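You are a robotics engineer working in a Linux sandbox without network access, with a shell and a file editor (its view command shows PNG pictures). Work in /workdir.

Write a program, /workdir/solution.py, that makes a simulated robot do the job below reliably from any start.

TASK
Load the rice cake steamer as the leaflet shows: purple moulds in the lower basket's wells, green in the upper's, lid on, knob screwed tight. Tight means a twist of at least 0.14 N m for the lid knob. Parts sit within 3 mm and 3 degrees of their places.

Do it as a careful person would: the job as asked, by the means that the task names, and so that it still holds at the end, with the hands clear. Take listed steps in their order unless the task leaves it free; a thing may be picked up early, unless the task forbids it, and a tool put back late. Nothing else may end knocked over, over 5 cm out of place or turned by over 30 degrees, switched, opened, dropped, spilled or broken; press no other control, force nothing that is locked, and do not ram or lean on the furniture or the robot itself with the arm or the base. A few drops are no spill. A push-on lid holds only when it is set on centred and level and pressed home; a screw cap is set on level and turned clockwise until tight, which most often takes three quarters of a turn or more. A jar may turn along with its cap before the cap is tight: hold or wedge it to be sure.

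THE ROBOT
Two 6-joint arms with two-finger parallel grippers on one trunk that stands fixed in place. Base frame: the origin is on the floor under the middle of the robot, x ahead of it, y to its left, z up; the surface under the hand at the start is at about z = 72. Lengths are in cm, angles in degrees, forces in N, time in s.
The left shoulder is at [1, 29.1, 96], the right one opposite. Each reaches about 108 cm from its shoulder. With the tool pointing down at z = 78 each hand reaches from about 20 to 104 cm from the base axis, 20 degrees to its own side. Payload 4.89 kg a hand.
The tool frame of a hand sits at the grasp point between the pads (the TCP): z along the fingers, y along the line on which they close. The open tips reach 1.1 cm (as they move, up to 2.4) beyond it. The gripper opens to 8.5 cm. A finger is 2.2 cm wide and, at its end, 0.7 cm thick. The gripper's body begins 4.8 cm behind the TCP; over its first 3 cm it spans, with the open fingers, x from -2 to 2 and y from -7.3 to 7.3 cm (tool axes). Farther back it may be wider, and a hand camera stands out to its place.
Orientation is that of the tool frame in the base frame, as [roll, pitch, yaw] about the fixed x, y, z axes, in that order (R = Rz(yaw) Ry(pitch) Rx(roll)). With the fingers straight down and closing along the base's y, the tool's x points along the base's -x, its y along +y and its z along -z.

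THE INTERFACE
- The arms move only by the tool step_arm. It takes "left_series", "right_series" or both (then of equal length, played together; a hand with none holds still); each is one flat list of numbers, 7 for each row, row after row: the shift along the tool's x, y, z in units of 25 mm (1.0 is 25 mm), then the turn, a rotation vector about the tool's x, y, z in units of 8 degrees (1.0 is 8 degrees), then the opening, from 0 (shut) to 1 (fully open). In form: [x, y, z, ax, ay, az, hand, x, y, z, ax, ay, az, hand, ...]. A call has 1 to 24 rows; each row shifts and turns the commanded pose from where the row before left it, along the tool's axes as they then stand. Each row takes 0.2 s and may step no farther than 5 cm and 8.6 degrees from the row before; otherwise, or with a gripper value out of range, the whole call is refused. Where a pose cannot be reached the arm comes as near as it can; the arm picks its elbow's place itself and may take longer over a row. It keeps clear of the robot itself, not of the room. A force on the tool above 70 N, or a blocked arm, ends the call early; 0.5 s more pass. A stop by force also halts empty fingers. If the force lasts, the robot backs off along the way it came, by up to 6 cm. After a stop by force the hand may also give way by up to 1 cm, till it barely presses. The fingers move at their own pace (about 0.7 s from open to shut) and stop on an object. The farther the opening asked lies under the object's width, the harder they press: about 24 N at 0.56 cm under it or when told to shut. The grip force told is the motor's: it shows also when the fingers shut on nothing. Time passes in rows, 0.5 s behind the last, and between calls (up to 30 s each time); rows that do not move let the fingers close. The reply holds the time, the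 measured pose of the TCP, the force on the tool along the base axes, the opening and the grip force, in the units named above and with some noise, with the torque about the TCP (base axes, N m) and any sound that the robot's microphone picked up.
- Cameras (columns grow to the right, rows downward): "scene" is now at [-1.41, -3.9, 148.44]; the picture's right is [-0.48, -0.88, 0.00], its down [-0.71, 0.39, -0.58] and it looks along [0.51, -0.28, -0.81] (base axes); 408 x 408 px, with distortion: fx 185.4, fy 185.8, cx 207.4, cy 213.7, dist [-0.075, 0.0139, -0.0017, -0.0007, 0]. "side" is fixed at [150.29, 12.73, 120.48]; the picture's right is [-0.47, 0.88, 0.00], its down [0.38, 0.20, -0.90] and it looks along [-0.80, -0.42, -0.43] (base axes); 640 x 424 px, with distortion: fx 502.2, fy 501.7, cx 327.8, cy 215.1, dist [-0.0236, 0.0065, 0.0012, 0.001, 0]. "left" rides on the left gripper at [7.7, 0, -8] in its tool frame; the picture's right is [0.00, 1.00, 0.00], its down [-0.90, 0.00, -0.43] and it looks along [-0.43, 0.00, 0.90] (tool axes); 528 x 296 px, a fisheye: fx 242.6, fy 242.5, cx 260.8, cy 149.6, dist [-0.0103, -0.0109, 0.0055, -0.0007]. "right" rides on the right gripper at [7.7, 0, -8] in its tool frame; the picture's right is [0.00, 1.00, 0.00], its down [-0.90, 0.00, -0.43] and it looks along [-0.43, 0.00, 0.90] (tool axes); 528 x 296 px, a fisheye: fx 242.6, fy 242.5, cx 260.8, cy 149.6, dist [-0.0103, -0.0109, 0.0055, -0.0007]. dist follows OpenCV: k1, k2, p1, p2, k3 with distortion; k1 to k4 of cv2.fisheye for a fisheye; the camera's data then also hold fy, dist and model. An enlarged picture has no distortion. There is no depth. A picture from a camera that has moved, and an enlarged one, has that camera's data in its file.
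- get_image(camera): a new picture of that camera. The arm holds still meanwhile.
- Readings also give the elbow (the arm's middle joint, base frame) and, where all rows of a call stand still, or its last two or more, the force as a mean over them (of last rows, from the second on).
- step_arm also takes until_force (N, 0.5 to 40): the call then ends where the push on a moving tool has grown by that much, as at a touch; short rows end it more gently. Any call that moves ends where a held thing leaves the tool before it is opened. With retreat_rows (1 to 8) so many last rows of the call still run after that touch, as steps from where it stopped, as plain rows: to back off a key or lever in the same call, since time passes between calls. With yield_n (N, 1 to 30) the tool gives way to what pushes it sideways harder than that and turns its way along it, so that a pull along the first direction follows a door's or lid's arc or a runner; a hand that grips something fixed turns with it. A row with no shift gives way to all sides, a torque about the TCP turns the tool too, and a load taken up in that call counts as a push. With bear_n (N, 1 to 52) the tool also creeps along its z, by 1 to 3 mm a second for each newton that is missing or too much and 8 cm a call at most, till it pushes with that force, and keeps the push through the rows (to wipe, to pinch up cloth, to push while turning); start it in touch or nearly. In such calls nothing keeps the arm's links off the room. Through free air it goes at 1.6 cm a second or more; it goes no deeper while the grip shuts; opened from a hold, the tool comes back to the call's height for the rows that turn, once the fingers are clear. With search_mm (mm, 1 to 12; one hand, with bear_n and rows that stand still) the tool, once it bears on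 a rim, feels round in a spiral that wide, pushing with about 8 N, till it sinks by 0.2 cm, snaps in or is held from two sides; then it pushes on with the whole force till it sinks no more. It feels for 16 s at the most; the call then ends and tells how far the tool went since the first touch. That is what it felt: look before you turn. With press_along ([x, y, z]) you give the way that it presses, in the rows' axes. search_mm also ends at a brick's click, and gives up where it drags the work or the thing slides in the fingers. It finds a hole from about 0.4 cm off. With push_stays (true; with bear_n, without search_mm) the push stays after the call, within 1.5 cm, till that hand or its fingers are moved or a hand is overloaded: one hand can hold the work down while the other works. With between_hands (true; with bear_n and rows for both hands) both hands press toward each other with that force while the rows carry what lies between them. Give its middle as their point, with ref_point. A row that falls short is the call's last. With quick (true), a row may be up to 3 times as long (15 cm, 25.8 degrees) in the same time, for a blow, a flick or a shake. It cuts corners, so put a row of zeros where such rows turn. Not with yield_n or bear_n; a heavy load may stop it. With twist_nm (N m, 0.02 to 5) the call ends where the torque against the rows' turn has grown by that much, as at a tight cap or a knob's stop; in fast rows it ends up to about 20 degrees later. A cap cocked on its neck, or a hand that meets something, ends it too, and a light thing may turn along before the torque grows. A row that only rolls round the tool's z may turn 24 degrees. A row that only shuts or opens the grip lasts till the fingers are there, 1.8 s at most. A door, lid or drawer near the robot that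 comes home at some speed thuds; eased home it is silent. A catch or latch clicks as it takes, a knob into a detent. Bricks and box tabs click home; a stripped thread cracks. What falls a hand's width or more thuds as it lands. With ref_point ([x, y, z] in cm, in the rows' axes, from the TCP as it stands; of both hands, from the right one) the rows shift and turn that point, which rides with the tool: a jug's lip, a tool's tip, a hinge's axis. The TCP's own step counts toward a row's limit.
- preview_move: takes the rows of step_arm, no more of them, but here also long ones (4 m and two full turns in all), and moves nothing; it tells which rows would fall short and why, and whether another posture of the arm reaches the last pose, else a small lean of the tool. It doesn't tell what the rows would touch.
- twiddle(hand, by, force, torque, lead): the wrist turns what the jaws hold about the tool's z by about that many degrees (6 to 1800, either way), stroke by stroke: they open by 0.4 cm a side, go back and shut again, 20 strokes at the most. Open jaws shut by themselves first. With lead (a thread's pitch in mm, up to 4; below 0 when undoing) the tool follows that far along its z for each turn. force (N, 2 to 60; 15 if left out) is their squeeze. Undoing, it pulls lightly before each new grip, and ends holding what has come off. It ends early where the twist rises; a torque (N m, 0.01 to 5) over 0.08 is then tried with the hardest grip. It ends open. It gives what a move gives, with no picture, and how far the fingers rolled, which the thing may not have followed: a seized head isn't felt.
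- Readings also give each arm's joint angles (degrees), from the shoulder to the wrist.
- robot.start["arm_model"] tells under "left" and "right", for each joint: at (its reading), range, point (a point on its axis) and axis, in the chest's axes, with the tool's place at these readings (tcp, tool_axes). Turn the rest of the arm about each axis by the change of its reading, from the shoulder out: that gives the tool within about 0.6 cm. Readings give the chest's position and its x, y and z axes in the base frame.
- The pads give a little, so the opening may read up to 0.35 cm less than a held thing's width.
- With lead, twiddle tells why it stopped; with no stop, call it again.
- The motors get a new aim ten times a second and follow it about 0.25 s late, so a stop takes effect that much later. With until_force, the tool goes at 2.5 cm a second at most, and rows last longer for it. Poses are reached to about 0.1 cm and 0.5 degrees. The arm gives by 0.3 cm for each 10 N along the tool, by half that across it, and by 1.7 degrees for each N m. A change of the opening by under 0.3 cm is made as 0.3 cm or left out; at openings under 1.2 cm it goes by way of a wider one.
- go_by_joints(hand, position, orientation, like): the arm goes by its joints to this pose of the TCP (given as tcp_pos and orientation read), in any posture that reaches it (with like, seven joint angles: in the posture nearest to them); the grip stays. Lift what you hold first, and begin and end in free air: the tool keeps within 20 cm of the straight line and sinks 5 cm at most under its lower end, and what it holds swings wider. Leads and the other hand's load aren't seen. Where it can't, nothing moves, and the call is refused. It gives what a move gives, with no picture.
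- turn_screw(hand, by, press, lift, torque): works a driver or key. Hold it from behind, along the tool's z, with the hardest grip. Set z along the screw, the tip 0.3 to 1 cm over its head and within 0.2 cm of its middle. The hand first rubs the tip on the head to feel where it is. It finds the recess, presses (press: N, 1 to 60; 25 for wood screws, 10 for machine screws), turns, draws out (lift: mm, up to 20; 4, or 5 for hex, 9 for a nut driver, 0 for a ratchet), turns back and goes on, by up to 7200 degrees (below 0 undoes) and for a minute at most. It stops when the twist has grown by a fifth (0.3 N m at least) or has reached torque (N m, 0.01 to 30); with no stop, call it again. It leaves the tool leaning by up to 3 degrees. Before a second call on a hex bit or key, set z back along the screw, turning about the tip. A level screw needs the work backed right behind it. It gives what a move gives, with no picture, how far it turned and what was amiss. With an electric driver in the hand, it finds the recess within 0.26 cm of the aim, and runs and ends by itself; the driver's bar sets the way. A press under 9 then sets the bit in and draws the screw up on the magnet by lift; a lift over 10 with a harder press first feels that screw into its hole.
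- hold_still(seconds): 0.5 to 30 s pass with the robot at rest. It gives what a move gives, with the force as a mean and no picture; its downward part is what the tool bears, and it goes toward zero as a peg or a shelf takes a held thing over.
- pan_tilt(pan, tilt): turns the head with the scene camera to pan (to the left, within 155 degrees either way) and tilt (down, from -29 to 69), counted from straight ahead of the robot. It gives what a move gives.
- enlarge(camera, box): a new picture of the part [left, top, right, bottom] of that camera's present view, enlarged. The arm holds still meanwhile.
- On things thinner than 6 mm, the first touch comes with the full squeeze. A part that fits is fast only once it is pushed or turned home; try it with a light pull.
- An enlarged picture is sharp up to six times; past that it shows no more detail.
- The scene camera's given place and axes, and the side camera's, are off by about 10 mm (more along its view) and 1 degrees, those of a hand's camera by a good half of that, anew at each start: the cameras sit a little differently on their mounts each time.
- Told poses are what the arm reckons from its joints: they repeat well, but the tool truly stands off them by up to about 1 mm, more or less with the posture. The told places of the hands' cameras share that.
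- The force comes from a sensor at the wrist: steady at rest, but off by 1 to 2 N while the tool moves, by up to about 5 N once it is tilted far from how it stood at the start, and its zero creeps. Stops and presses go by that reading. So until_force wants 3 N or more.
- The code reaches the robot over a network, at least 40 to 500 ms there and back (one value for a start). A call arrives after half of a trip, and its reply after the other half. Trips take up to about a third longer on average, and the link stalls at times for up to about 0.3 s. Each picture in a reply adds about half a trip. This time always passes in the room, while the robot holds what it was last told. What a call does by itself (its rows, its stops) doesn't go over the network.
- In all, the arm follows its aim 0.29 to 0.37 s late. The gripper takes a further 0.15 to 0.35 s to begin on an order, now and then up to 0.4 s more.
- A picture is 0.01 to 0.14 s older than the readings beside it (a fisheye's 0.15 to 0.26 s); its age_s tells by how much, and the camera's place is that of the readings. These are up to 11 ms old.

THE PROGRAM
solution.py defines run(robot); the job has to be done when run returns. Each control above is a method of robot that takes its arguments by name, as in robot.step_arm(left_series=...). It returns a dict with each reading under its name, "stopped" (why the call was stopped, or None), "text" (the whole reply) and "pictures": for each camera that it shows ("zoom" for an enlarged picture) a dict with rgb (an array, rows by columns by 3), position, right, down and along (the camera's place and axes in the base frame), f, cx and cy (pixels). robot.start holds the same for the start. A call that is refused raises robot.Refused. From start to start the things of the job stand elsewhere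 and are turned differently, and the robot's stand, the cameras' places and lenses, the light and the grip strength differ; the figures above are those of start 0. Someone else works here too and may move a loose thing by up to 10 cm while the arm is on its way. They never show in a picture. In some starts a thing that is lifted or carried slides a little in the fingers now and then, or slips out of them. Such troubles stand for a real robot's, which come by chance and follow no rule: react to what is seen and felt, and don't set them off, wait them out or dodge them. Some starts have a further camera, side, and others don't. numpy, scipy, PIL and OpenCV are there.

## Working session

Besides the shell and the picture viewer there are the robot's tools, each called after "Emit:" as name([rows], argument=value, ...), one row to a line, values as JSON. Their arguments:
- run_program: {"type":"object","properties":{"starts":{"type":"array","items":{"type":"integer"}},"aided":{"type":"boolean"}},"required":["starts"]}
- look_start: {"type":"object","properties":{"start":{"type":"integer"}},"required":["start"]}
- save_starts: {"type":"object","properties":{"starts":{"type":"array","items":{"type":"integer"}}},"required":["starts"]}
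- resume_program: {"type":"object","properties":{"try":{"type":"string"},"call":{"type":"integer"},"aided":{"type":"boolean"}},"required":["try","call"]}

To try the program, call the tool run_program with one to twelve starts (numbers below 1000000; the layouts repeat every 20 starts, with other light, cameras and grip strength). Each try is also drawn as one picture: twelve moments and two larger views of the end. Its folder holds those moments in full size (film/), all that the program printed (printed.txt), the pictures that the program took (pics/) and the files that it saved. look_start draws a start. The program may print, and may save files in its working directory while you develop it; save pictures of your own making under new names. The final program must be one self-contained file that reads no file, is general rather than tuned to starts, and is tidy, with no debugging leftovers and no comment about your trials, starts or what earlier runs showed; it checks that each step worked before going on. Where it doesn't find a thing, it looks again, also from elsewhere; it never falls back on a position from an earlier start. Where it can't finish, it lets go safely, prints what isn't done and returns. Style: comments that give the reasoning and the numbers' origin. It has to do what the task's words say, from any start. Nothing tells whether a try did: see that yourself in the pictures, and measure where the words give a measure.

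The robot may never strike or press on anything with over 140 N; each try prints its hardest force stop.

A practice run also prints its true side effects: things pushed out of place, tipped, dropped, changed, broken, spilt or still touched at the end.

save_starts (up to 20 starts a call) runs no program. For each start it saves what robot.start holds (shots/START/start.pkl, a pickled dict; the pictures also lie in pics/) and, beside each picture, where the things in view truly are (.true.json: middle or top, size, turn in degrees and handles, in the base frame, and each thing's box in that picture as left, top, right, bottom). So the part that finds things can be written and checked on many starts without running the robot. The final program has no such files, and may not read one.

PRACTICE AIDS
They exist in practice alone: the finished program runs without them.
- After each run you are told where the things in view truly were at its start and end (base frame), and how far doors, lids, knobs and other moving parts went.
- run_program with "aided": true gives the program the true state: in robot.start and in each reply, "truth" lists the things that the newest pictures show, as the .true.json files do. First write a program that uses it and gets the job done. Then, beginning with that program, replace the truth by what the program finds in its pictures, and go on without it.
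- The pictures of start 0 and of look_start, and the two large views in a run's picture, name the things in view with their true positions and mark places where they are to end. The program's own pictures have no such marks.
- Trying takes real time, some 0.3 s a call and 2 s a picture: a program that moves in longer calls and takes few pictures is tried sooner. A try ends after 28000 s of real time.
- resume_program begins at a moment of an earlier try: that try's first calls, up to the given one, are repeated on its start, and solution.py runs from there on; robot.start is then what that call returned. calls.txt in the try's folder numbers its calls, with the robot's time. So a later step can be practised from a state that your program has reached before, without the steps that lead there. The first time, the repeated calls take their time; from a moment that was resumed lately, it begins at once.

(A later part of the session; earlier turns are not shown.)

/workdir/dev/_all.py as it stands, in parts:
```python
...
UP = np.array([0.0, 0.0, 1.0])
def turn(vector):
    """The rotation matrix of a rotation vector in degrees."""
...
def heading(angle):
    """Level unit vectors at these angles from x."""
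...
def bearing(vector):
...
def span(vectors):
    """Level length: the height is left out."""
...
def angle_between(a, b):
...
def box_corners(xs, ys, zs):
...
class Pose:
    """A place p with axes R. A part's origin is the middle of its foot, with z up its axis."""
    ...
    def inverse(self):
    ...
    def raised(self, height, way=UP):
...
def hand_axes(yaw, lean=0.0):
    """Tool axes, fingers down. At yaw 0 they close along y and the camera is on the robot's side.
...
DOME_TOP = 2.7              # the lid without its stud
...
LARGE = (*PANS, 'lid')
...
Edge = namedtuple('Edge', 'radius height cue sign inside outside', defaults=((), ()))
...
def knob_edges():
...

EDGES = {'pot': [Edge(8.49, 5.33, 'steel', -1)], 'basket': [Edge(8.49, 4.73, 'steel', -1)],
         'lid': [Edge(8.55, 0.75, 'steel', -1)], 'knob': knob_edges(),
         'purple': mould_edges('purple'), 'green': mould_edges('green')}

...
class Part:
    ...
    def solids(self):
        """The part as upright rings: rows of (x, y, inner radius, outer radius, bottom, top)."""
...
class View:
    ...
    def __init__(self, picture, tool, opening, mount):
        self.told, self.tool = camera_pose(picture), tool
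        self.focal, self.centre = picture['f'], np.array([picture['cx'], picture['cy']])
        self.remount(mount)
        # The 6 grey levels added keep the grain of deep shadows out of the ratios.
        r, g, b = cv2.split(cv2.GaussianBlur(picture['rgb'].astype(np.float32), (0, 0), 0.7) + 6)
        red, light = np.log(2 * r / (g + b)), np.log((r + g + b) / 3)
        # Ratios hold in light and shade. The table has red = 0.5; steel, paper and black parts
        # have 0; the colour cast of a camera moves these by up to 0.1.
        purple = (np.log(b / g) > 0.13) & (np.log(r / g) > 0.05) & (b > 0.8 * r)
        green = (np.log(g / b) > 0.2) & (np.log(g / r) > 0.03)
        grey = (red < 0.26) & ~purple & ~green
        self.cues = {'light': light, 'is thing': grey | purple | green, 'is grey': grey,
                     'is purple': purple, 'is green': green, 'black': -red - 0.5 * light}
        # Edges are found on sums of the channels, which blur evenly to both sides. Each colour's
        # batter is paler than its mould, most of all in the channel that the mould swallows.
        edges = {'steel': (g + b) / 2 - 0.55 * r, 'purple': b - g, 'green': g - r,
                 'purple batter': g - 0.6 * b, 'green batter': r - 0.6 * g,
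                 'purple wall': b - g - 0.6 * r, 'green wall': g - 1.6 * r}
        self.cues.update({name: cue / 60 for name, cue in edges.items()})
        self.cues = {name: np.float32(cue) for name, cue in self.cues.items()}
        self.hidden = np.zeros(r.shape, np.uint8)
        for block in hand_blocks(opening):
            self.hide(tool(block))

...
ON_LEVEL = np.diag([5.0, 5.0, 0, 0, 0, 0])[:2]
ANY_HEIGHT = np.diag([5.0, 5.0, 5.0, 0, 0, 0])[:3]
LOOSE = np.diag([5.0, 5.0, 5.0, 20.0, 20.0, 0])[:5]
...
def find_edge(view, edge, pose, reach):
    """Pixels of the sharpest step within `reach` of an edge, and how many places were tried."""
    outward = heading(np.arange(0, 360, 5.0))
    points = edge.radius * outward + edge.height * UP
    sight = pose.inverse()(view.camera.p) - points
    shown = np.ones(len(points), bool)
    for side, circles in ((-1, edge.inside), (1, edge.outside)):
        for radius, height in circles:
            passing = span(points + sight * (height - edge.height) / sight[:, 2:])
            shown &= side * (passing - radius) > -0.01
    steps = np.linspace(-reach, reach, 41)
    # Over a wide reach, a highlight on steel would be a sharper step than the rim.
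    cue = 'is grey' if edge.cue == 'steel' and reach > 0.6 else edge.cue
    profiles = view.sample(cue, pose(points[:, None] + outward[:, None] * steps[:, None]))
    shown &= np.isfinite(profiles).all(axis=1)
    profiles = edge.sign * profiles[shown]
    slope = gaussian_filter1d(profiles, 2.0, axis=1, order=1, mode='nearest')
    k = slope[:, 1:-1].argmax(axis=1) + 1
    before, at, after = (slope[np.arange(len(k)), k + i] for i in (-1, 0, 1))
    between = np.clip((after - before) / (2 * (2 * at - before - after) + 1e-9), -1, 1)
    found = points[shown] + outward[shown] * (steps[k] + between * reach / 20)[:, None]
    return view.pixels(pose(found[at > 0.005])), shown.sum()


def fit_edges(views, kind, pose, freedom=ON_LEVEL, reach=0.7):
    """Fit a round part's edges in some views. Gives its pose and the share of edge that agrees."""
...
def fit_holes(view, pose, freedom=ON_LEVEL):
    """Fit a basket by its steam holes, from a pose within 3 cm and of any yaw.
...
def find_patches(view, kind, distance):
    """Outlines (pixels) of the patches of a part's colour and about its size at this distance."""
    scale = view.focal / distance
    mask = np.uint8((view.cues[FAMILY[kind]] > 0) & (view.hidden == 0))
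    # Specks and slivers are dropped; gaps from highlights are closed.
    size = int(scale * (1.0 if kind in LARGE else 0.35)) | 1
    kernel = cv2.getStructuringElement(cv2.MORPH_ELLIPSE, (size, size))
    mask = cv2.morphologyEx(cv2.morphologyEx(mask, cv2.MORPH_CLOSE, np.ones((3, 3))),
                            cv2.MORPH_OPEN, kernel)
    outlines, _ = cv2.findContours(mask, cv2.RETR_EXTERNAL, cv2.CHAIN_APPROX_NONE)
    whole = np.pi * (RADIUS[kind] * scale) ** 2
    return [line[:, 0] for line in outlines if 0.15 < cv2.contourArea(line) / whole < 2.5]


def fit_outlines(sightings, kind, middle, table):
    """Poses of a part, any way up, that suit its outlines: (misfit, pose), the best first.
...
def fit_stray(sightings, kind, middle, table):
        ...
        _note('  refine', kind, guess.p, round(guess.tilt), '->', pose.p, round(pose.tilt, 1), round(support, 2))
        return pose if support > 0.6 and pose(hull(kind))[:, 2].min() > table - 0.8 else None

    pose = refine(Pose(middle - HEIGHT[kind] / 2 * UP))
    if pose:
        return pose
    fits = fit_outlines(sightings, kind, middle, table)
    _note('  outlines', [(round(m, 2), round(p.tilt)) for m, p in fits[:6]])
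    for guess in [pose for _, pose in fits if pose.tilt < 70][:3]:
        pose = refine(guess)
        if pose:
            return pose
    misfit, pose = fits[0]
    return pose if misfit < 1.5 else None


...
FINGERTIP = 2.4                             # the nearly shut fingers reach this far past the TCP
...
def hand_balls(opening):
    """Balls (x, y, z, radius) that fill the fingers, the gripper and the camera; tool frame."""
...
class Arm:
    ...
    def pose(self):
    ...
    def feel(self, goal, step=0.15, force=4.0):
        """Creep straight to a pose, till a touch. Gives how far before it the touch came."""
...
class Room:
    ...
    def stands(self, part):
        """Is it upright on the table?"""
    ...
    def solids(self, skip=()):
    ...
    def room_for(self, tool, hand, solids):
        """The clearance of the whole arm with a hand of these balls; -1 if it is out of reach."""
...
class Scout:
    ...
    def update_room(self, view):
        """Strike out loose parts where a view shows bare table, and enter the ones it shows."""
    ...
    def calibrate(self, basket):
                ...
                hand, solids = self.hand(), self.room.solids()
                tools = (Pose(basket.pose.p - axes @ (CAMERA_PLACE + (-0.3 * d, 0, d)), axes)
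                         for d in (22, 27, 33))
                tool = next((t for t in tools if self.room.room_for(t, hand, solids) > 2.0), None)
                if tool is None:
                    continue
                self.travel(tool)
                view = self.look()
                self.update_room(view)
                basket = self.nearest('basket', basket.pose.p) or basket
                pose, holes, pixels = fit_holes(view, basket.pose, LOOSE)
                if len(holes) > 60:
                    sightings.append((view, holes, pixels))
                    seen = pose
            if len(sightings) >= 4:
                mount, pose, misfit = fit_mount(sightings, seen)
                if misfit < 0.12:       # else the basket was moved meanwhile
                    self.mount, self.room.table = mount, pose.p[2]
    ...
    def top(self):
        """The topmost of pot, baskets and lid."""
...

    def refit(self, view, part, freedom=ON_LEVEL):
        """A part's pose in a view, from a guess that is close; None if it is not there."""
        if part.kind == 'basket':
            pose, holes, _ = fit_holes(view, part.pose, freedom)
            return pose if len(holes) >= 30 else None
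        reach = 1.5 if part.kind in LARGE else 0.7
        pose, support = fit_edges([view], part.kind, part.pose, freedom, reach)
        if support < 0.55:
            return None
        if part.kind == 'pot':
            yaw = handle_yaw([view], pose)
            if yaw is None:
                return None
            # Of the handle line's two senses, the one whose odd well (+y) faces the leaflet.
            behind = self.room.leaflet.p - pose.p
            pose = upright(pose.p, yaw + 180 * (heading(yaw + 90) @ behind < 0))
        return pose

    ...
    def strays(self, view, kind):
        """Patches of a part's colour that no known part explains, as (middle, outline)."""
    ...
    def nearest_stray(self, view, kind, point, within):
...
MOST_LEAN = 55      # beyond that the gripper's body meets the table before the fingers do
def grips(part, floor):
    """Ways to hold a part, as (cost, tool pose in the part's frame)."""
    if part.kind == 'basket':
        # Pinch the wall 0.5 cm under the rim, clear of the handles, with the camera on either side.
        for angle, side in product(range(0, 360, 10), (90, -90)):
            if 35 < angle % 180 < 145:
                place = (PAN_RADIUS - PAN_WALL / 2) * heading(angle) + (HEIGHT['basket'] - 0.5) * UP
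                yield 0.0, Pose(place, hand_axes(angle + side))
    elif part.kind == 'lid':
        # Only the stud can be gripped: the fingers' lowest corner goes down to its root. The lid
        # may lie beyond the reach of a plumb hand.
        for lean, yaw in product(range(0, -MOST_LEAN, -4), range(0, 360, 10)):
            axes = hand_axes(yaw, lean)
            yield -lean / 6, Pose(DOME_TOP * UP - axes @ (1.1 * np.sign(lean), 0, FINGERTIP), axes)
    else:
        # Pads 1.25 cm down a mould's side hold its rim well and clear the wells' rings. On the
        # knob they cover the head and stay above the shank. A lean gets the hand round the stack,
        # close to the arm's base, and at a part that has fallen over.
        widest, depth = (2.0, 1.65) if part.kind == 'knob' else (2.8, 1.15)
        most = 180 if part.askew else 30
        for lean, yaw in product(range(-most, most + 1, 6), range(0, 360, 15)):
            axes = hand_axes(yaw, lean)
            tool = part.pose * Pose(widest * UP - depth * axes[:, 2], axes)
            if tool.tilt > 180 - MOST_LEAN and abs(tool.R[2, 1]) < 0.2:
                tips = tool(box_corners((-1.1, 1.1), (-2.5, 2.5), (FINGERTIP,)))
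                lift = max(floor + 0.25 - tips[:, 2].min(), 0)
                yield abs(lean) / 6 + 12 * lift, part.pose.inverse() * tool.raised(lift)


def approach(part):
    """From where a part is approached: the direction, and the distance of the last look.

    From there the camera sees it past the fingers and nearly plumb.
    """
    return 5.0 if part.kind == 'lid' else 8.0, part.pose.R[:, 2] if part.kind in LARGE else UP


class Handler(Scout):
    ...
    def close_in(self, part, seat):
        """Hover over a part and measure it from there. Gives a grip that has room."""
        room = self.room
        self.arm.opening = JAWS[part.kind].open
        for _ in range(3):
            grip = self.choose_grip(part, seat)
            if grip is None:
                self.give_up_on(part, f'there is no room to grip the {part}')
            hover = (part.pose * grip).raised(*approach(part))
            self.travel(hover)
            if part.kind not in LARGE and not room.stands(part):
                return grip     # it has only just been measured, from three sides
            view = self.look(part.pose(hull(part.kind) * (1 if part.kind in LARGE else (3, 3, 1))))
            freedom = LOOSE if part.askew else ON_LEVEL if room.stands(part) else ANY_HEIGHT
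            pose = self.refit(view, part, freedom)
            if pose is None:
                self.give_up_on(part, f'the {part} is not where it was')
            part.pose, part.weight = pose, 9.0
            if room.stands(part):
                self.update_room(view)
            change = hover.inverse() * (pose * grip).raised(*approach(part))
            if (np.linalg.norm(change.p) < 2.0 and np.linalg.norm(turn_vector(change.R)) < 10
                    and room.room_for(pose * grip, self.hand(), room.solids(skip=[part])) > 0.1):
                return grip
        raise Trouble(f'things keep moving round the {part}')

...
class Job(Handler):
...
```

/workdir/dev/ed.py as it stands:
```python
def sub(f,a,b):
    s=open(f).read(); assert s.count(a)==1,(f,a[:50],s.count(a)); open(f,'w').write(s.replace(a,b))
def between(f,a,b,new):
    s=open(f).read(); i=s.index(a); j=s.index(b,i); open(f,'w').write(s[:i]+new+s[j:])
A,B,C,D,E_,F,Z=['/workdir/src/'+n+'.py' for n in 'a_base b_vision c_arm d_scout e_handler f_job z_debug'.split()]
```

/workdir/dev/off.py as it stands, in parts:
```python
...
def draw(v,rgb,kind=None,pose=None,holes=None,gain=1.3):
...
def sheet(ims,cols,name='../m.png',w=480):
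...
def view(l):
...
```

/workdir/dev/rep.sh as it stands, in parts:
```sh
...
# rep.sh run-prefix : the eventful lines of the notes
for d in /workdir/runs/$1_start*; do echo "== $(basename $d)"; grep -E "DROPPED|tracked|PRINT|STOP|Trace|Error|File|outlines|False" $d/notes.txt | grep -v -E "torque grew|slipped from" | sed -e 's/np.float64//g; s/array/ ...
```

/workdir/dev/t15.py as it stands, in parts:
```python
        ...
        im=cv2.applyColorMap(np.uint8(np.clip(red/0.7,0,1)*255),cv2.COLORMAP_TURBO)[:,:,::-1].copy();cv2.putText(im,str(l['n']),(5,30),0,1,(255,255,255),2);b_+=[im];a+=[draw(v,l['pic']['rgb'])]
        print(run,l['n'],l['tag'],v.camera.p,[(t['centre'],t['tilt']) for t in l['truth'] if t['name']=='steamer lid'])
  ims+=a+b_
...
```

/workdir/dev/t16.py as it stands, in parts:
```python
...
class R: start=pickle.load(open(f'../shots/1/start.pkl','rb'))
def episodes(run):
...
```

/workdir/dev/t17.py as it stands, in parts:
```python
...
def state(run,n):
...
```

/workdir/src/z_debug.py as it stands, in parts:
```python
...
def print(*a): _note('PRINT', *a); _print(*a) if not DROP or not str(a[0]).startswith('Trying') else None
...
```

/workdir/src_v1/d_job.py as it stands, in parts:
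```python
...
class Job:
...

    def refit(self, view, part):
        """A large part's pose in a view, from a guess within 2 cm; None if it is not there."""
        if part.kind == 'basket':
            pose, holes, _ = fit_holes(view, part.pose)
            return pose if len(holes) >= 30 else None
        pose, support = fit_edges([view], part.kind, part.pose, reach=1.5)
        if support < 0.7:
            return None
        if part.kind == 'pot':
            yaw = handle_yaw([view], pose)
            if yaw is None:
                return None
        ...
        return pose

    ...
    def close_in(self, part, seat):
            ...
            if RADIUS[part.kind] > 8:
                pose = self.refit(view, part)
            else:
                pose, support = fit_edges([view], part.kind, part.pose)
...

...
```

View /workdir/m.png

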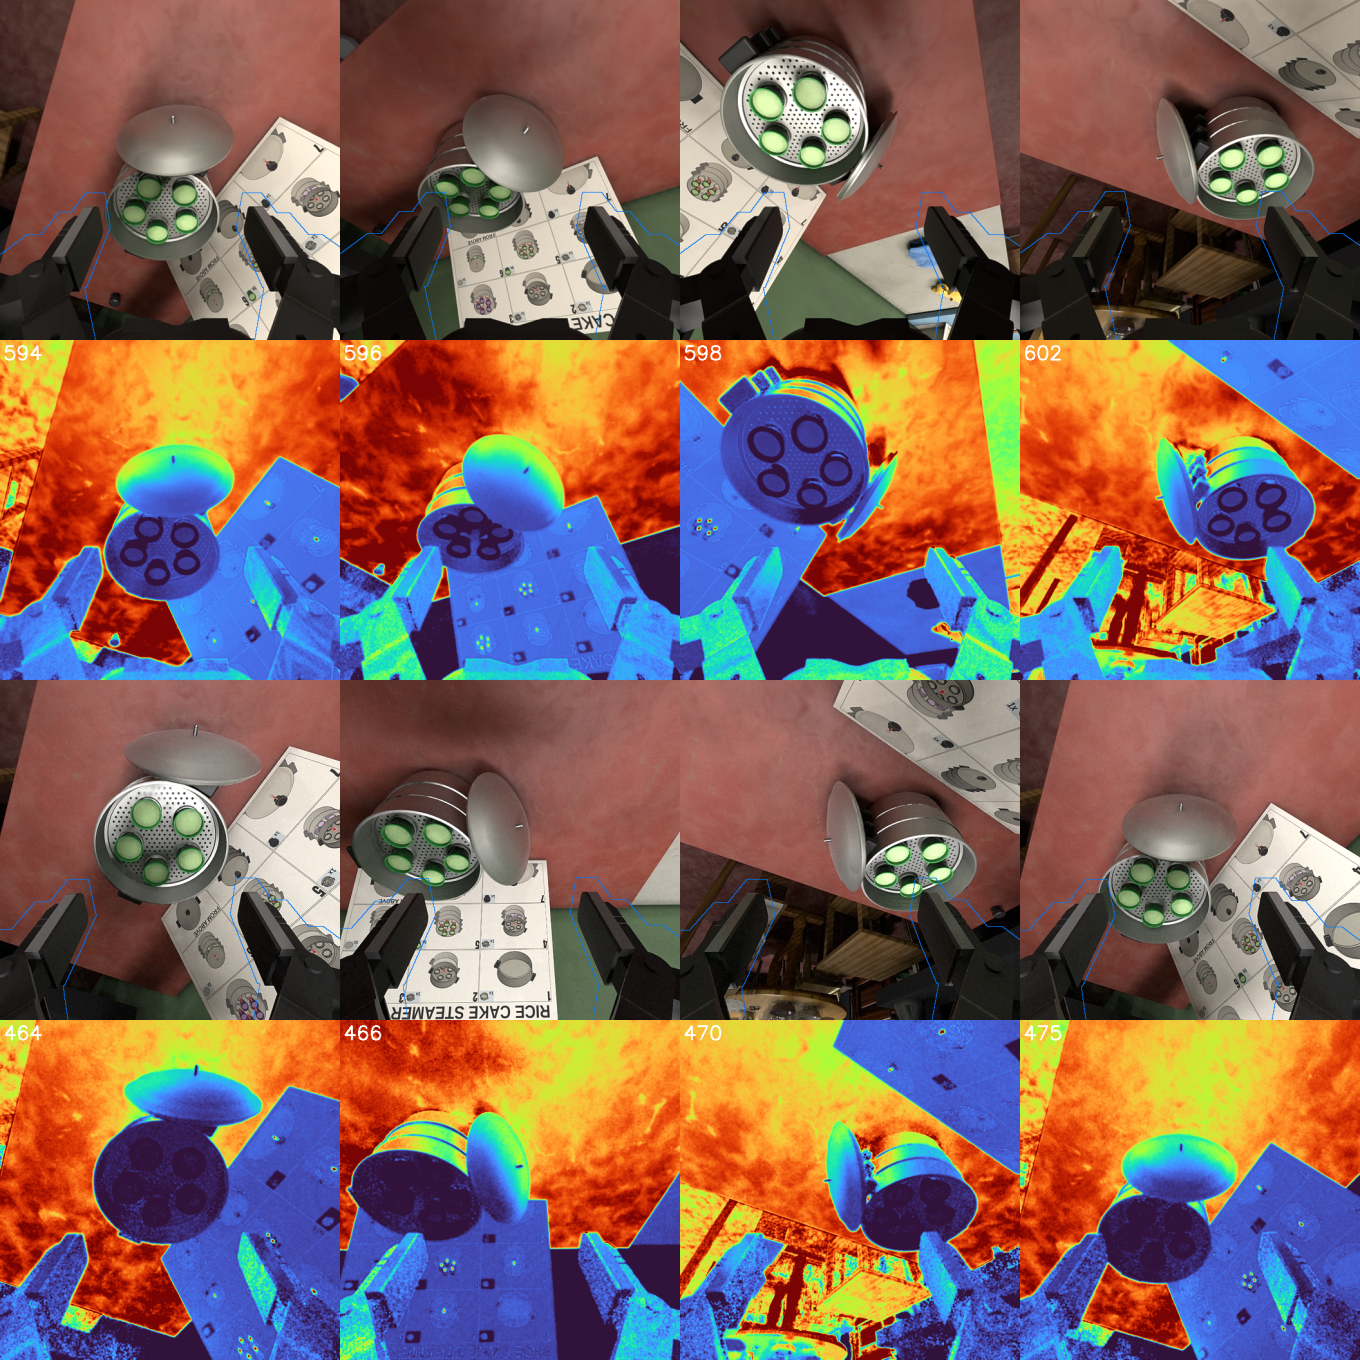

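```bash
cd /workdir/dev && cp -r ../src ../src_v2_backup && python3 - <<'EOF'
from ed import *
sub(B,"""        self.cues = {'light': light, 'is thing'""","""        self.cues = {'light': light, 'greyness': -np.maximum(red, 0.1), 'is thing'""")
sub(B,"cue = 'is grey' if edge.cue == 'steel' and reach > 0.6 else edge.cue","cue = 'greyness' if edge.cue == 'steel' and reach > 0.6 else edge.cue")
sub(B,"if 0.15 < cv2.contourArea(line) / whole < 2.5]","if 0.06 < cv2.contourArea(line) / whole < 2.5]")
sub(B,"if pose.tilt < 70][:3]","if pose.tilt < 85][:3]")
EOF
python3 t16.py -v 022_start5 022_start8 020_start3 2>&1 | sed -e 's/np.float64//g' | grep -B7 -E " lid " | grep -v -E "purple|green|basket" | cut -c1-170 | head -60
```

```text
        refine lid [ 80.97 -30.15  72.05] 0 -> [ 79.87 -30.7   72.8 ] 17.3 0.34
        outlines [((1.33), 70), ((1.33), 69), ((1.35), 73), ((1.35), 72), ((1.36), 107), ((1.36), 107)]
        refine lid [ 81.71 -32.18  81.82] 70 -> [ 81.32 -31.32  80.39] 79.8 0.17
        refine lid [ 81.72 -32.18  81.79] 69 -> [ 82.28 -30.36  79.61] 73.0 0.12
        refine lid [ 81.74 -32.14  81.88] 73 -> [ 83.23 -29.99  77.97] 81.6 0.26
022_start5 604 lid [ 83.45 -31.58  82.47] err [-0.45 -3.48  1.97] tilt 70.3 70 yaw  0.4 s
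022_start5 613 lid NONE
022_start5 621 lid NONE
022_start5 634 lid NONE
022_start5 640 lid NONE
022_start5 653 lid NONE
022_start5 661 lid NONE
022_start5 674 lid NONE
022_start5 680 lid NONE
022_start5 693 lid NONE
022_start5 699 lid NONE
--
        outlines [((1.33), 76), ((1.73), 167), ((2.09), 79), ((2.09), 79), ((2.19), 79), ((2.36), 94)]
        refine lid [ 83.92 -31.6   72.01] 0 -> [ 80.94 -34.72  79.23] 21.0 0.17
        outlines [((1.48), 110), ((1.51), 70), ((1.51), 70), ((1.51), 70), ((1.51), 70), ((1.52), 71)]
        refine lid [ 83.53 -30.79  79.68] 70 -> [ 83.54 -30.97  79.93] 71.3 0.39
        refine lid [ 83.53 -30.79  79.69] 70 -> [ 83.68 -30.98  79.86] 71.1 0.35
        refine lid [ 83.52 -30.8   79.69] 70 -> [ 83.41 -31.    79.9 ] 72.4 0.41
022_start8 475 lid [ 83.04 -31.    79.57] err [-1.76 -0.9  -0.93] tilt 110.3 73 yaw  0.6 s
        refine lid [ 82.38 -33.76  72.01] 0 -> [ 84.13 -32.75  71.19] 59.0 0.19
        outlines [((1.62), 80), ((1.62), 80), ((1.62), 80), ((1.63), 101), ((1.63), 101), ((1.63), 101)]
        refine lid [ 82.25 -32.11  80.17] 80 -> [ 83.25 -31.06  80.06] 72.6 0.44
        refine lid [ 82.26 -32.12  80.19] 80 -> [ 82.4  -31.3   79.69] 75.8 0.24
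        refine lid [ 82.26 -32.11  80.19] 80 -> [ 82.92 -31.09  79.79] 73.3 0.28
022_start8 489 lid NONE
022_start8 498 lid NONE
022_start8 506 lid NONE
022_start8 514 lid NONE
        refine lid [ 84.93 -30.42  72.01] 0 -> [ 82.35 -31.49  72.74] 40.1 0.3
        outlines [((1.41), 73), ((1.41), 73), ((1.41), 73), ((1.41), 73), ((1.41), 73), ((1.41), 73)]
        refine lid [ 83.3  -31.01  79.76] 73 -> [ 83.36 -31.03  79.93] 72.8 0.49
        refine lid [ 83.31 -31.01  79.76] 73 -> [ 83.35 -31.03  79.92] 73.0 0.5
        refine lid [ 83.3  -31.01  79.76] 73 -> [ 83.4  -31.    79.96] 72.4 0.44
022_start8 531 lid [ 84.95 -30.15  80.34] err [ 0.15 -0.05 -0.16] tilt 72.7 73 yaw  0.5 s
        refine lid [ 84.49 -33.35  72.01] 0 -> [ 82.57 -33.8   75.49] 22.5 0.1
        outlines [((1.6), 72), ((1.6), 72), ((1.6), 72), ((1.6), 72), ((1.6), 72), ((1.6), 72)]
        refine lid [ 83.28 -30.92  79.76] 72 -> [ 83.37 -31.05  79.97] 72.7 0.45
        refine lid [ 83.28 -30.92  79.75] 72 -> [ 83.37 -31.06  79.96] 72.7 0.45
        refine lid [ 83.28 -30.92  79.74] 72 -> [ 83.45 -31.03  79.97] 72.1 0.36
022_start8 546 lid NONE
022_start8 555 lid NONE
022_start8 561 lid NONE
022_start8 569 lid NONE
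        refine lid [ 85.05 -30.42  72.01] 0 -> [ 82.02 -31.67  73.48] 43.0 0.33
        outlines [((1.52), 111), ((1.53), 72), ((1.53), 72), ((1.53), 72), ((1.53), 72), ((1.53), 72)]
        refine lid [ 83.39 -30.99  79.73] 72 -> [ 83.46 -31.03  80.08] 74.1 0.29
        refine lid [ 83.39 -30.99  79.73] 72 -> [ 83.45 -31.05  80.06] 74.2 0.26
        refine lid [ 83.38 -30.99  79.73] 72 -> [ 83.43 -31.02  80.07] 74.2 0.3
022_start8 586 lid NONE
        refine lid [ 84.37 -33.39  72.01] 0 -> [ 83.14 -34.02  70.92] 18.5 0.1
        outlines [((1.63), 109), ((1.64), 110), ((1.65), 72), ((1.66), 72), ((1.66), 72), ((1.66), 72)]
        refine lid [ 83.2  -30.93  79.74] 72 -> [ 83.42 -31.06  79.98] 72.3 0.41
        refine lid [ 83.21 -30.93  79.76] 72 -> [ 83.43 -31.07  79.98] 72.1 0.41
        refine lid [ 83.21 -30.93  79.76] 72 -> [ 83.42 -31.07  79.98] 72.3 0.41
022_start8 601 lid NONE
```

```bash
cd /workdir/dev && cat > t18.py <<'EOF'
from t17 import *
J=state('022_start8',475)
hand=hand_balls(2.0);S=J.room.solids()
for tilt in (60,72):
  for az in range(-30,60,10):
    R_=turn(tilt*heading(az+90));lid=Part('lid',Pose(J.top().pose.p*(1,1,0)+(11.5 if tilt>65 else 12.5)*heading(az)+(72+8.4*np.sin(np.radians(tilt)))*UP,R_))
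    res=[]
    for h in (0,2.5,5):
        ok=[]
        for cost,g in grips(lid,72):
            t=lid.pose*g
            if min(J.room.room_for(p,hand,S) for p in (t,t.raised(h,R_[:,2])))>.2: ok.append((round(180-g.tilt),round(180-t.tilt)))
        res.append((len(ok),min(ok) if ok else None))
    print(tilt,az,res)
EOF
python3 t18.py
```

```text
60 -30 [(16, (36, 24)), (11, (40, 20)), (5, (44, 16))]
60 -20 [(10, (40, 20)), (6, (44, 16)), (3, (48, 12))]
60 -10 [(14, (40, 25)), (8, (44, 22)), (2, (52, 18))]
60 0 [(15, (44, 18)), (6, (48, 14)), (2, (52, 12))]
60 10 [(16, (44, 16)), (6, (48, 12)), (1, (52, 8))]
60 20 [(18, (44, 16)), (9, (48, 12)), (2, (52, 8))]
60 30 [(28, (40, 20)), (17, (44, 18)), (7, (48, 14))]
60 40 [(46, (32, 31)), (28, (40, 21)), (18, (44, 18))]
60 50 [(65, (28, 33)), (51, (32, 29)), (34, (36, 28))]
72 -30 [(5, (44, 28)), (1, (52, 20)), (0, None)]
72 -20 [(2, (52, 20)), (0, None), (0, None)]
72 -10 [(2, (52, 27)), (0, None), (0, None)]
72 0 [(0, None), (0, None), (0, None)]
72 10 [(0, None), (0, None), (0, None)]
72 20 [(2, (52, 20)), (0, None), (0, None)]
72 30 [(7, (48, 25)), (1, (52, 48)), (0, None)]
72 40 [(20, (40, 51)), (11, (48, 25)), (2, (52, 27))]
72 50 [(40, (32, 54)), (28, (36, 52)), (17, (44, 33))]
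```

```bash
cd /workdir/runs && for r in 019_start3 020_start2 020_start3 021_start12 021_start3; do echo == $r; grep -B2 -A4 "PRINT.*slipped" $r/notes.txt 2>/dev/null | grep -E "picked|STOP|tracked|DROPPED" | head -4 | sed -e 's/np.float64//g; s/array//g; s/  */ /g; s/the held thing left the tool; the commanded pose//' | cut -c1-170; done; grep -h -i "held basket\|held lid\|held knob\|held purple\|held green" 023*/notes.txt | awk '{print $4}' | sort | uniq -c
```

```text
== 019_start3
[249 t477] picked knob [ 38.09 -18.95 71.97] err [-0.01 0.05 -0.08] tilt 0.0/0 [-0.08 0. 3.64] 0.1 3.24
[250 t480] STOP stopped in row 12 (right hand):  is now the measured one ['heard: thud'] [43.84, -21.23, 93.91] 0.0
== 020_start2
[343 t635] STOP stopped in row 6 (right hand):  [] [72.26, -32.23, 91.89] 0.0
[347 t641] tracked lid [ 71.95 -32.64 87.62] -> [(([ 72.04, -32.59, 87.27]), 'err [0.04 0.01 0.47] tilt 0.0/0', -1)]
== 020_start3
[332 t606] STOP stopped in row 12 (right hand): the force on the tool passed its limit at 84 N ( [] [82.89, -21.49, 84.43] 1.6
[346 t627] tracked knob [ 82.96 -21.6 82.19] -> [(([ 76.91, -28.95, 88.08]), 'err [-5.49 -6.75 6.68] tilt 81.7/64', (1.84))]
== 021_start12
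[286 t499] picked knob [ 29.39 -28.41 72. ] err [-0.01 -0.01 -0.05] tilt 0.0/0 [0.39 0. 3.63] 12.1 3.24
[287 t505] STOP stopped in row 22 (right hand):  [] [55.41, -31.28, 83.68] 0.0
[297 t518] tracked knob [ 55.76 -31.13 81.39] -> [(([ 53.2 , -31.03, 73.35]), 'err [ 0. -0.13 -0.05] tilt 0.0/0', (1.59))]
[306 t532] picked knob [ 53.22 -31.01 72. ] err [ 0.02 -0.11 -0.05] tilt 0.0/0 [-0.03 0. 3.6 ] 0.2 3.2
== 021_start3
[195 t365] STOP stopped in row 4 (right hand):  [] [43.06, -28.57, 80.82] 0.0
[205 t379] tracked basket [ 47.64 -35.5 78.86] -> [(([ 47.65, -35.26, 75.21]), 'err [ 0.25 -0.06 0.81] tilt 175.6/0 yaw -3.8', (0.86))]
[216 t400] tracked basket [ 47.65 -35.26 75.21] -> [(([ 47.24, -35.26, 75.12]), 'err [-0.16 -0.06 0.72] tilt 176.1/0 yaw -179.4', (0.71))]
     24 basket
     60 green
     12 knob
     13 lid
     61 purple
```

```bash
cd /workdir/dev && python3 - <<'EOF'
from ed import *
between(E_,"    elif part.kind == 'lid':\n        # Only the stud","def approach(part):",'''    elif part.kind == 'lid':
        # Only the stud can be gripped: the fingers' lowest corner goes down to 2 mm over its root.
        # The lid may lie beyond the reach of a plumb hand.
        for lean, yaw in product(range(0, -MOST_LEAN, -4), range(0, 360, 10)):
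            axes = hand_axes(yaw, lean)
            corner = axes @ (1.1 * np.sign(lean), 0, FINGERTIP)
            yield -lean / 6, Pose((DOME_TOP + 0.2) * UP - corner, axes)
    else:
        # Pads 1.25 cm down a mould's side hold its rim well and clear the wells' rings. On the
        # knob they cover the head and stay above the shank. A lean gets the hand round the stack,
        # close to the arm's base, and at a part that has fallen over. If that lies hard against
        # something, it may have to be taken by its ends.
        widest, depth = (2.0, 1.65) if part.kind == 'knob' else (2.8, 1.15)
        axis, points = part.pose.R[:, 2], part.points
        for lean, yaw in product(range(-54, MOST_LEAN, 6), range(0, 360, 10)):
            axes = hand_axes(yaw, lean)
            _, across, along = axes.T
            tool = Pose(part.pose(widest * UP) - depth * along, axes)
            extent = (points - tool.p) @ across
            tool = tool.raised((extent.min() + extent.max()) / 2, across)
            tips = tool(box_corners((-1.1, 1.1), (0,), (FINGERTIP,)))
            lift = max(floor + 0.25 - tips[:, 2].min(), 0)
            cost = angle_between(along, -axis) / 6 + 12 * lift + 25 * min(abs(across @ axis), 0.4)
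            yield cost, part.pose.inverse() * tool.raised(lift)


''')
sub(E_,'''            if part.kind not in LARGE and not room.stands(part):
                return grip     # it has only just been measured, from three sides
''','''            if not room.stands(part):
                return grip     # it has fallen, and has only just been measured
''')
sub(E_,'''            freedom = LOOSE if part.askew else ON_LEVEL if room.stands(part) else ANY_HEIGHT
            pose = self.refit(view, part, freedom)
''','''            pose = self.refit(view, part)
''')
sub(E_,'''            if room.stands(part):
                self.update_room(view)
''','''            self.update_room(view)
''')
sub(E_,'''        if part.kind == 'lid':
            # The stud is short: find the dome by touch, then give the pads 2 mm to close over it.
            touch = arm.feel(tool.raised(-1.0, way), 0.2)
''','''        if part.kind == 'lid' and part.pose.tilt < 30:      # a steeper one would skid
            # The stud is short: find the dome by touch, then give the pads 2 mm to close over it.
            touch = arm.feel(tool.raised(-1.2, way), 0.2)
''')
sub(D,"def refit(self, view, part, freedom=ON_LEVEL):","def refit(self, view, part):")
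sub(D,"pose, holes, _ = fit_holes(view, part.pose, freedom)\n            return pose if len(holes) >= 30","pose, holes, _ = fit_holes(view, part.pose)\n            return pose if len(holes) >= 30")
sub(D,"fit_edges([view], part.kind, part.pose, freedom, reach)","fit_edges([view], part.kind, part.pose, ON_LEVEL, reach)")
sub(A,'''EDGES = {'pot': [Edge(8.49, 5.33, 'steel', -1)], 'basket': [Edge(8.49, 4.73, 'steel', -1)],
         'lid': [Edge(8.55, 0.75, 'steel', -1)], 'knob': knob_edges(),
''','''def lid_edges():
    rim, foot, dome = (8.55, 0.75), (8.0, 0.0), (6.0, 1.85)
    return [Edge(*rim, 'steel', -1, outside=[foot, dome]), Edge(*foot, 'steel', -1, outside=[rim])]


EDGES = {'pot': [Edge(8.49, 5.33, 'steel', -1)], 'basket': [Edge(8.49, 4.73, 'steel', -1)],
         'lid': lid_edges(), 'knob': knob_edges(),
''')
EOF
cat > t19.py <<'EOF'
# steep lid: fit from leaning guesses
from t16 import *
import t16
for run in ('022_start5','022_start8','020_start3'):
  for n,kind,lost,ep in episodes(run):
    if kind!='lid' or len(ep)<3: continue
    tr=[t for l in ep for t in l['truth'] or [] if t['name']=='steamer lid']
    if not tr or tr[0]['tilt']<50 or span(lost-tr[0]['centre'])>12: continue
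    J=Job(R);room=J.room;l=ep[0];room.leaflet=Pose(*l['leaflet']);room.ground=l['ground'];room.table=l['table']
    for k,p,Rm,st in l['parts']: (room.stack if st else room.loose).append(Part(k,Pose(p,Rm)))
    V=[view(l) for l in ep];S=[J.strays(v,'lid') for v in V]
    print(run,n,tr[0]['centre'],tr[0]['tilt'],[[m.round(1) for m,_ in s] for s in S])
    c=J.top().pose.p;az0=bearing(tr[0]['centre']-c)
    for da in (-20,-10,0,10,20):
        az=az0+da;g=Pose(c*(1,1,0)+11.5*heading(az)+(room.table+7.8)*UP,turn(68*heading(az+90)))
        p,s=fit_edges(V[1:],'lid',g,LOOSE,2.0);print('   ',da,Part('lid',p).middle-tr[0]['centre'],round(p.tilt,1),round(s,2))
EOF
python3 t19.py | head -70
```

```text
022_start5 604 [83.9, -28.1, 80.5] 70 [[array([ 25.4, -52.5,  74. ]), array([ 81. , -30.2,  74. ])], [array([ 82. , -33.1,  74. ])], [array([ 87.9, -31.7,  74. ])], [array([123. , -29.2,  74. ]), array([ 86.8, -23.3,  74. ])], [array([ 80.7, -24.1,  74. ])], [array([ 90.2, -24.6,  74. ])]]
    -20 [ 1.85 -4.15 -0.12] 69.0 0.1
    -10 [ 1.31 -2.51  0.01] 68.5 0.13
    0 [0.61 0.35 0.73] 68.4 0.19
    10 [0.51 0.34 0.31] 69.6 0.21
    20 [-0.44  3.1  -0.8 ] 67.4 0.09
022_start8 475 [84.8, -30.1, 80.5] 73 [[array([ 16.9, -43.2,  74. ]), array([ 83.9, -31.6,  74. ])], [array([117.5, -45.4,  74. ])], [array([ 90.4, -30.8,  74. ])], [array([ 81.2, -25.6,  74. ])], [array([122.4, -31. ,  74. ]), array([ 86.5, -26.6,  74. ])], [array([ 21.9, -40.3,  74. ]), array([ 81.3, -31.5,  74. ])]]
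    -20 [-0.09 -5.2   1.25] 63.1 0.15
    -10 [ 0.01 -2.95  1.63] 68.0 0.11
    0 [ 0.2  -0.08 -0.03] 72.7 0.5
    10 [ 0.21 -0.08 -0.03] 72.8 0.57
    20 [-1.44  4.37  0.37] 73.1 0.06
022_start8 489 [84.8, -30.1, 80.5] 73 [[array([ 82.4, -33.8,  74. ])], [array([117.4, -48.7,  74. ]), array([ 82.6, -32.2,  74. ])], [array([ 91.6, -30.1,  74. ])], [array([ 82.8, -28.1,  74. ])], [array([ 91.5, -26.3,  74. ])], [array([122.8, -35.2,  74. ]), array([ 85.7, -32.7,  74. ])]]
    -20 [ 0.63 -5.09  0.44] 69.7 0.1
    -10 [-0.61 -2.9   1.44] 64.2 0.11
    0 [ 0.33  0.16 -0.17] 69.7 0.31
    10 [ 0.34  0.13 -0.1 ] 69.5 0.3
    20 [-1.07  3.26 -0.86] 74.5 0.11
022_start8 531 [84.8, -30.1, 80.5] 73 [[array([ 84.9, -30.4,  74. ])], [array([ 89.9, -31.4,  74. ])], [array([117.7, -43.6,  74. ])], [array([ 35. , -13.1,  74. ]), array([ 80.9, -30.7,  74. ])], [array([122.7, -30.2,  74. ]), array([ 86.3, -26.8,  74. ])], [array([123.9, -14.2,  74. ]), array([ 87.7, -33.1,  74. ])]]
    -20 [ 0.17 -5.07  0.53] 67.2 0.16
    -10 [ 0.1  -1.64  1.33] 68.0 0.06
    0 [ 0.24 -0.8   0.8 ] 69.6 0.1
    10 [-0.45  1.8   0.73] 67.8 0.04
    20 [-1.7   4.67  0.2 ] 69.4 0.09
022_start8 546 [84.8, -30.1, 80.5] 73 [[array([121.8, -13.2,  74. ]), array([ 84.5, -33.4,  74. ])], [array([124. , -16.1,  74. ]), array([ 88. , -32.4,  74. ])], [array([ 88.4, -27.6,  74. ])], [array([ 33.1, -14.6,  74. ]), array([ 80.6, -29.5,  74. ])], [array([117.6, -46.3,  74. ]), array([ 82.3, -31.3,  74. ])], [array([117. , -43.6,  74. ])]]
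    -20 [ 1.29 -3.89  0.95] 69.4 0.21
    -10 [-0.1  -2.74  0.67] 67.2 0.1
    0 [ 0.08 -1.17  0.75] 68.1 0.1
    10 [-0.15  2.11 -0.19] 68.3 0.03
    20 [-1.74  4.14  1.01] 67.9 0.08
022_start8 586 [84.8, -30.1, 80.5] 73 [[array([ 85. , -30.4,  74. ])], [array([ 89.8, -31.4,  74. ])], [array([117.7, -43.5,  74. ])], [array([ 35.4, -13.4,  74. ]), array([ 80.7, -30.6,  74. ])], [array([122.8, -29.8,  74. ]), array([ 86.2, -26.7,  74. ])], [array([124. , -14.1,  74. ]), array([ 87.6, -33.2,  74. ])]]
    -20 [ 0.24 -5.33  0.54] 67.5 0.13
    -10 [ 0.18 -2.7   1.18] 68.3 0.07
    0 [ 0.25 -0.91  0.95] 70.1 0.09
    10 [0.48 0.05 0.08] 67.7 0.14
    20 [-1.58  4.49  0.25] 69.0 0.07
022_start8 601 [84.8, -30.1, 80.5] 73 [[array([122. , -13.1,  74. ]), array([ 84.4, -33.4,  74. ])], [array([123.7, -15.8,  74. ]), array([ 88.1, -32.6,  74. ])], [array([ 88.6, -27.8,  74. ])], [array([ 32.7, -15.1,  74. ]), array([ 80.6, -29.5,  74. ])], [array([117.6, -46.3,  74. ]), array([ 82.3, -31.4,  74. ])], [array([117.1, -43.9,  74. ])]]
    -20 [ 1.38 -4.21  0.84] 69.8 0.22
    -10 [-0.06 -2.28  1.05] 66.4 0.12
    0 [ 0.6  -0.06  0.96] 73.9 0.22
    10 [ 0.66  0.43 -0.6 ] 68.7 0.14
    20 [-1.42  3.65  0.92] 68.0 0.07
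022_start8 643 [84.8, -30.1, 80.5] 73 [[array([ 85.1, -30.3,  74. ])], [array([ 89.8, -31.4,  74. ])], [array([ 83.5, -26.8,  74. ])], [array([117.8, -43.2,  74. ])], [array([ 22.9, -37.7,  74. ]), array([ 82.4, -34.3,  74. ])], [array([122.7, -30.1,  74. ]), array([ 86.1, -26.8,  74. ])]]
    -20 [ 0.24 -5.44  0.67] 66.2 0.17
    -10 [-0.02 -2.32  1.87] 68.3 0.08
    0 [ 0.3  -0.95  1.41] 70.1 0.13
    10 [0.36 0.09 0.5 ] 70.7 0.19
    20 [-1.22  2.96  1.54] 67.8 0.08
022_start8 686 [84.8, -30.1, 80.5] 73 [[array([ 85.1, -30.2,  74. ])], [array([ 89.6, -31.4,  74. ])], [array([117.6, -18.8,  74. ]), array([ 83.6, -26.8,  74. ])], [array([117.7, -43.1,  74. ])], [array([ 22.6, -37.9,  74. ]), array([ 82.3, -34.2,  74. ])], [array([122.5, -29.7,  74. ]), array([ 86.1, -26.8,  74. ])]]
    -20 [ 0.4  -5.68  0.78] 66.1 0.14
    -10 [-0.1  -2.15  2.02] 68.2 0.1
    0 [ 0.4  -1.04  1.31] 70.8 0.13
    10 [0.34 0.14 0.62] 70.2 0.18
    20 [-1.1   2.98  1.27] 67.8 0.09
022_start8 726 [84.8, -30.1, 80.5] 73 [[array([ 85.2, -32.2,  74. ])], [array([ 89.7, -30.5,  74. ])], [array([117.6, -44.7,  74. ]), array([ 84.4, -35.3,  74. ])], [array([ 34.3, -14.6,  74. ]), array([ 80.5, -29.9,  74. ])], [array([122.9, -31.8,  74. ]), array([ 86.1, -26.3,  74. ])], [array([124.2, -15.3,  74. ]), array([ 87.9, -32.6,  74. ])]]
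    -20 [ 0.01 -5.    0.9 ] 65.8 0.19
    -10 [ 0.03 -2.98  1.58] 68.1 0.09
    0 [ 0.24 -1.32  0.76] 68.3 0.09
    10 [0.48 0.09 0.12] 67.9 0.14
    20 [-1.77  4.49  0.92] 68.5 0.06
022_start8 768 [84.8, -30.1, 80.5] 73 [[array([ 85. , -30.4,  74. ])], [array([ 89.9, -31.4,  74. ])], [array([117.7, -43. ,  74. ])], [array([ 35.1, -13.5,  74. ]), array([ 80.9, -30.7,  74. ])], [array([122.7, -30.1,  74. ]), array([ 86.3, -26.8,  74. ])], [array([124.1, -14.2,  74. ]), array([ 87.5, -33.1,  74. ])]]
    -20 [ 0.4  -5.36  0.41] 68.7 0.16
    -10 [ 0.18 -3.06  1.36] 68.2 0.12
    0 [ 0.22 -1.03  1.15] 69.5 0.12
    10 [0.2  0.14 0.64] 67.5 0.12
    20 [-1.07  3.06  0.95] 68.8 0.1
```

```bash
cd /workdir/dev && cat > t20.py <<'EOF'
from t16 import *
def grow(view,outline,scale):
    inside=cv2.fillPoly(np.zeros_like(view.hidden),[outline],1)
    gap=cv2.distanceTransform(1-inside,cv2.DIST_L2,3)
    seeds=np.int32(np.where((gap>3*scale)|(view.hidden>0),1,2*cv2.erode(inside,np.ones((5,5)))))
    im=np.uint8(np.clip(-300*cv2.GaussianBlur(view.cues['greyness'],(0,0),1.0),0,255))
    cv2.watershed(cv2.merge([im]*3),seeds)
    o,_=cv2.findContours(np.uint8(seeds==2),cv2.RETR_EXTERNAL,cv2.CHAIN_APPROX_NONE)
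    return max(o,key=len)[:,0]
ims=[]
for run in ('022_start5','022_start8'):
  for n,kind,lost,ep in episodes(run):
    if kind!='lid' or len(ep)<3 or n>610: continue
    tr=[t for l in ep for t in l['truth'] or [] if t['name']=='steamer lid']
    if not tr or tr[0]['tilt']<50 or span(lost-tr[0]['centre'])>12: continue
    J=Job(R);room=J.room;l=ep[0];room.leaflet=Pose(*l['leaflet']);room.ground=l['ground'];room.table=l['table']
    for k,p,Rm,st in l['parts']: (room.stack if st else room.loose).append(Part(k,Pose(p,Rm)))
    S=[]
    for l in ep[1:]:
        v=view(l);m,o=J.nearest_stray(v,'lid',np.array(tr[0]['centre']),11)
        if o is None: continue
        g=grow(v,o,v.focal/32);S.append((v,g))
        if len(ims)<12 and n in (604,475,531):
            im=draw(v,l['pic']['rgb']);cv2.polylines(im,[o],True,(255,255,0),2);cv2.polylines(im,[g],True,(0,255,0),2);ims.append(im)
    for k in (3,5):
        f=fit_outlines(S[:k],'lid',np.array(tr[0]['centre'])*(1,1,0)+74*UP,room.table)
        print(run,n,len(S[:k]),[(round(m,2),round(p.tilt)) for m,p in f[:4]],Part('lid',f[0][1]).middle-tr[0]['centre'],tr[0]['tilt'])
sheet(ims,4,w=340)
EOF
python3 t20.py | sed -e 's/np.float64//g'
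```

```text
022_start5 604 3 [((1.4), 104), ((1.41), 104), ((1.46), 76), ((1.46), 77)] [-2.6  -2.16 -0.32] 70
022_start5 604 5 [((1.55), 71), ((1.55), 71), ((1.55), 71), ((1.55), 71)] [-0.16  0.23 -0.14] 70
022_start8 475 3 [((1.09), 72), ((1.09), 72), ((1.09), 72), ((1.1), 72)] [ 0.12  0.04 -0.13] 73
022_start8 475 4 [((1.0), 73), ((1.0), 73), ((1.0), 73), ((1.0), 73)] [ 0.11 -0.08 -0.15] 73
022_start8 489 3 [((0.88), 73), ((0.88), 73), ((0.88), 73), ((0.88), 73)] [ 0.12 -0.15 -0.12] 73
022_start8 489 5 [((1.15), 73), ((1.15), 73), ((1.15), 73), ((1.15), 73)] [ 0.13 -0.16 -0.12] 73
022_start8 531 3 [((0.5), 73), ((0.5), 73), ((0.5), 73), ((0.5), 73)] [ 0.19 -0.07 -0.16] 73
022_start8 531 4 [((0.74), 73), ((0.74), 73), ((0.74), 73), ((0.74), 73)] [ 0.2  -0.09 -0.16] 73
022_start8 546 3 [((1.01), 72), ((1.01), 72), ((1.01), 72), ((1.01), 72)] [ 0.22 -0.06 -0.16] 73
022_start8 546 4 [((1.06), 73), ((1.06), 73), ((1.06), 73), ((1.06), 73)] [ 0.15 -0.14 -0.17] 73
022_start8 586 3 [((0.85), 73), ((0.85), 73), ((0.85), 73), ((0.85), 73)] [ 0.19 -0.08 -0.15] 73
022_start8 586 4 [((0.95), 73), ((0.95), 73), ((0.95), 73), ((0.95), 73)] [ 0.2  -0.12 -0.14] 73
022_start8 601 3 [((1.07), 73), ((1.07), 73), ((1.07), 72), ((1.07), 72)] [ 0.14 -0.08 -0.18] 73
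022_start8 601 4 [((0.97), 73), ((0.97), 73), ((0.97), 73), ((0.97), 73)] [ 0.11 -0.16 -0.18] 73
```

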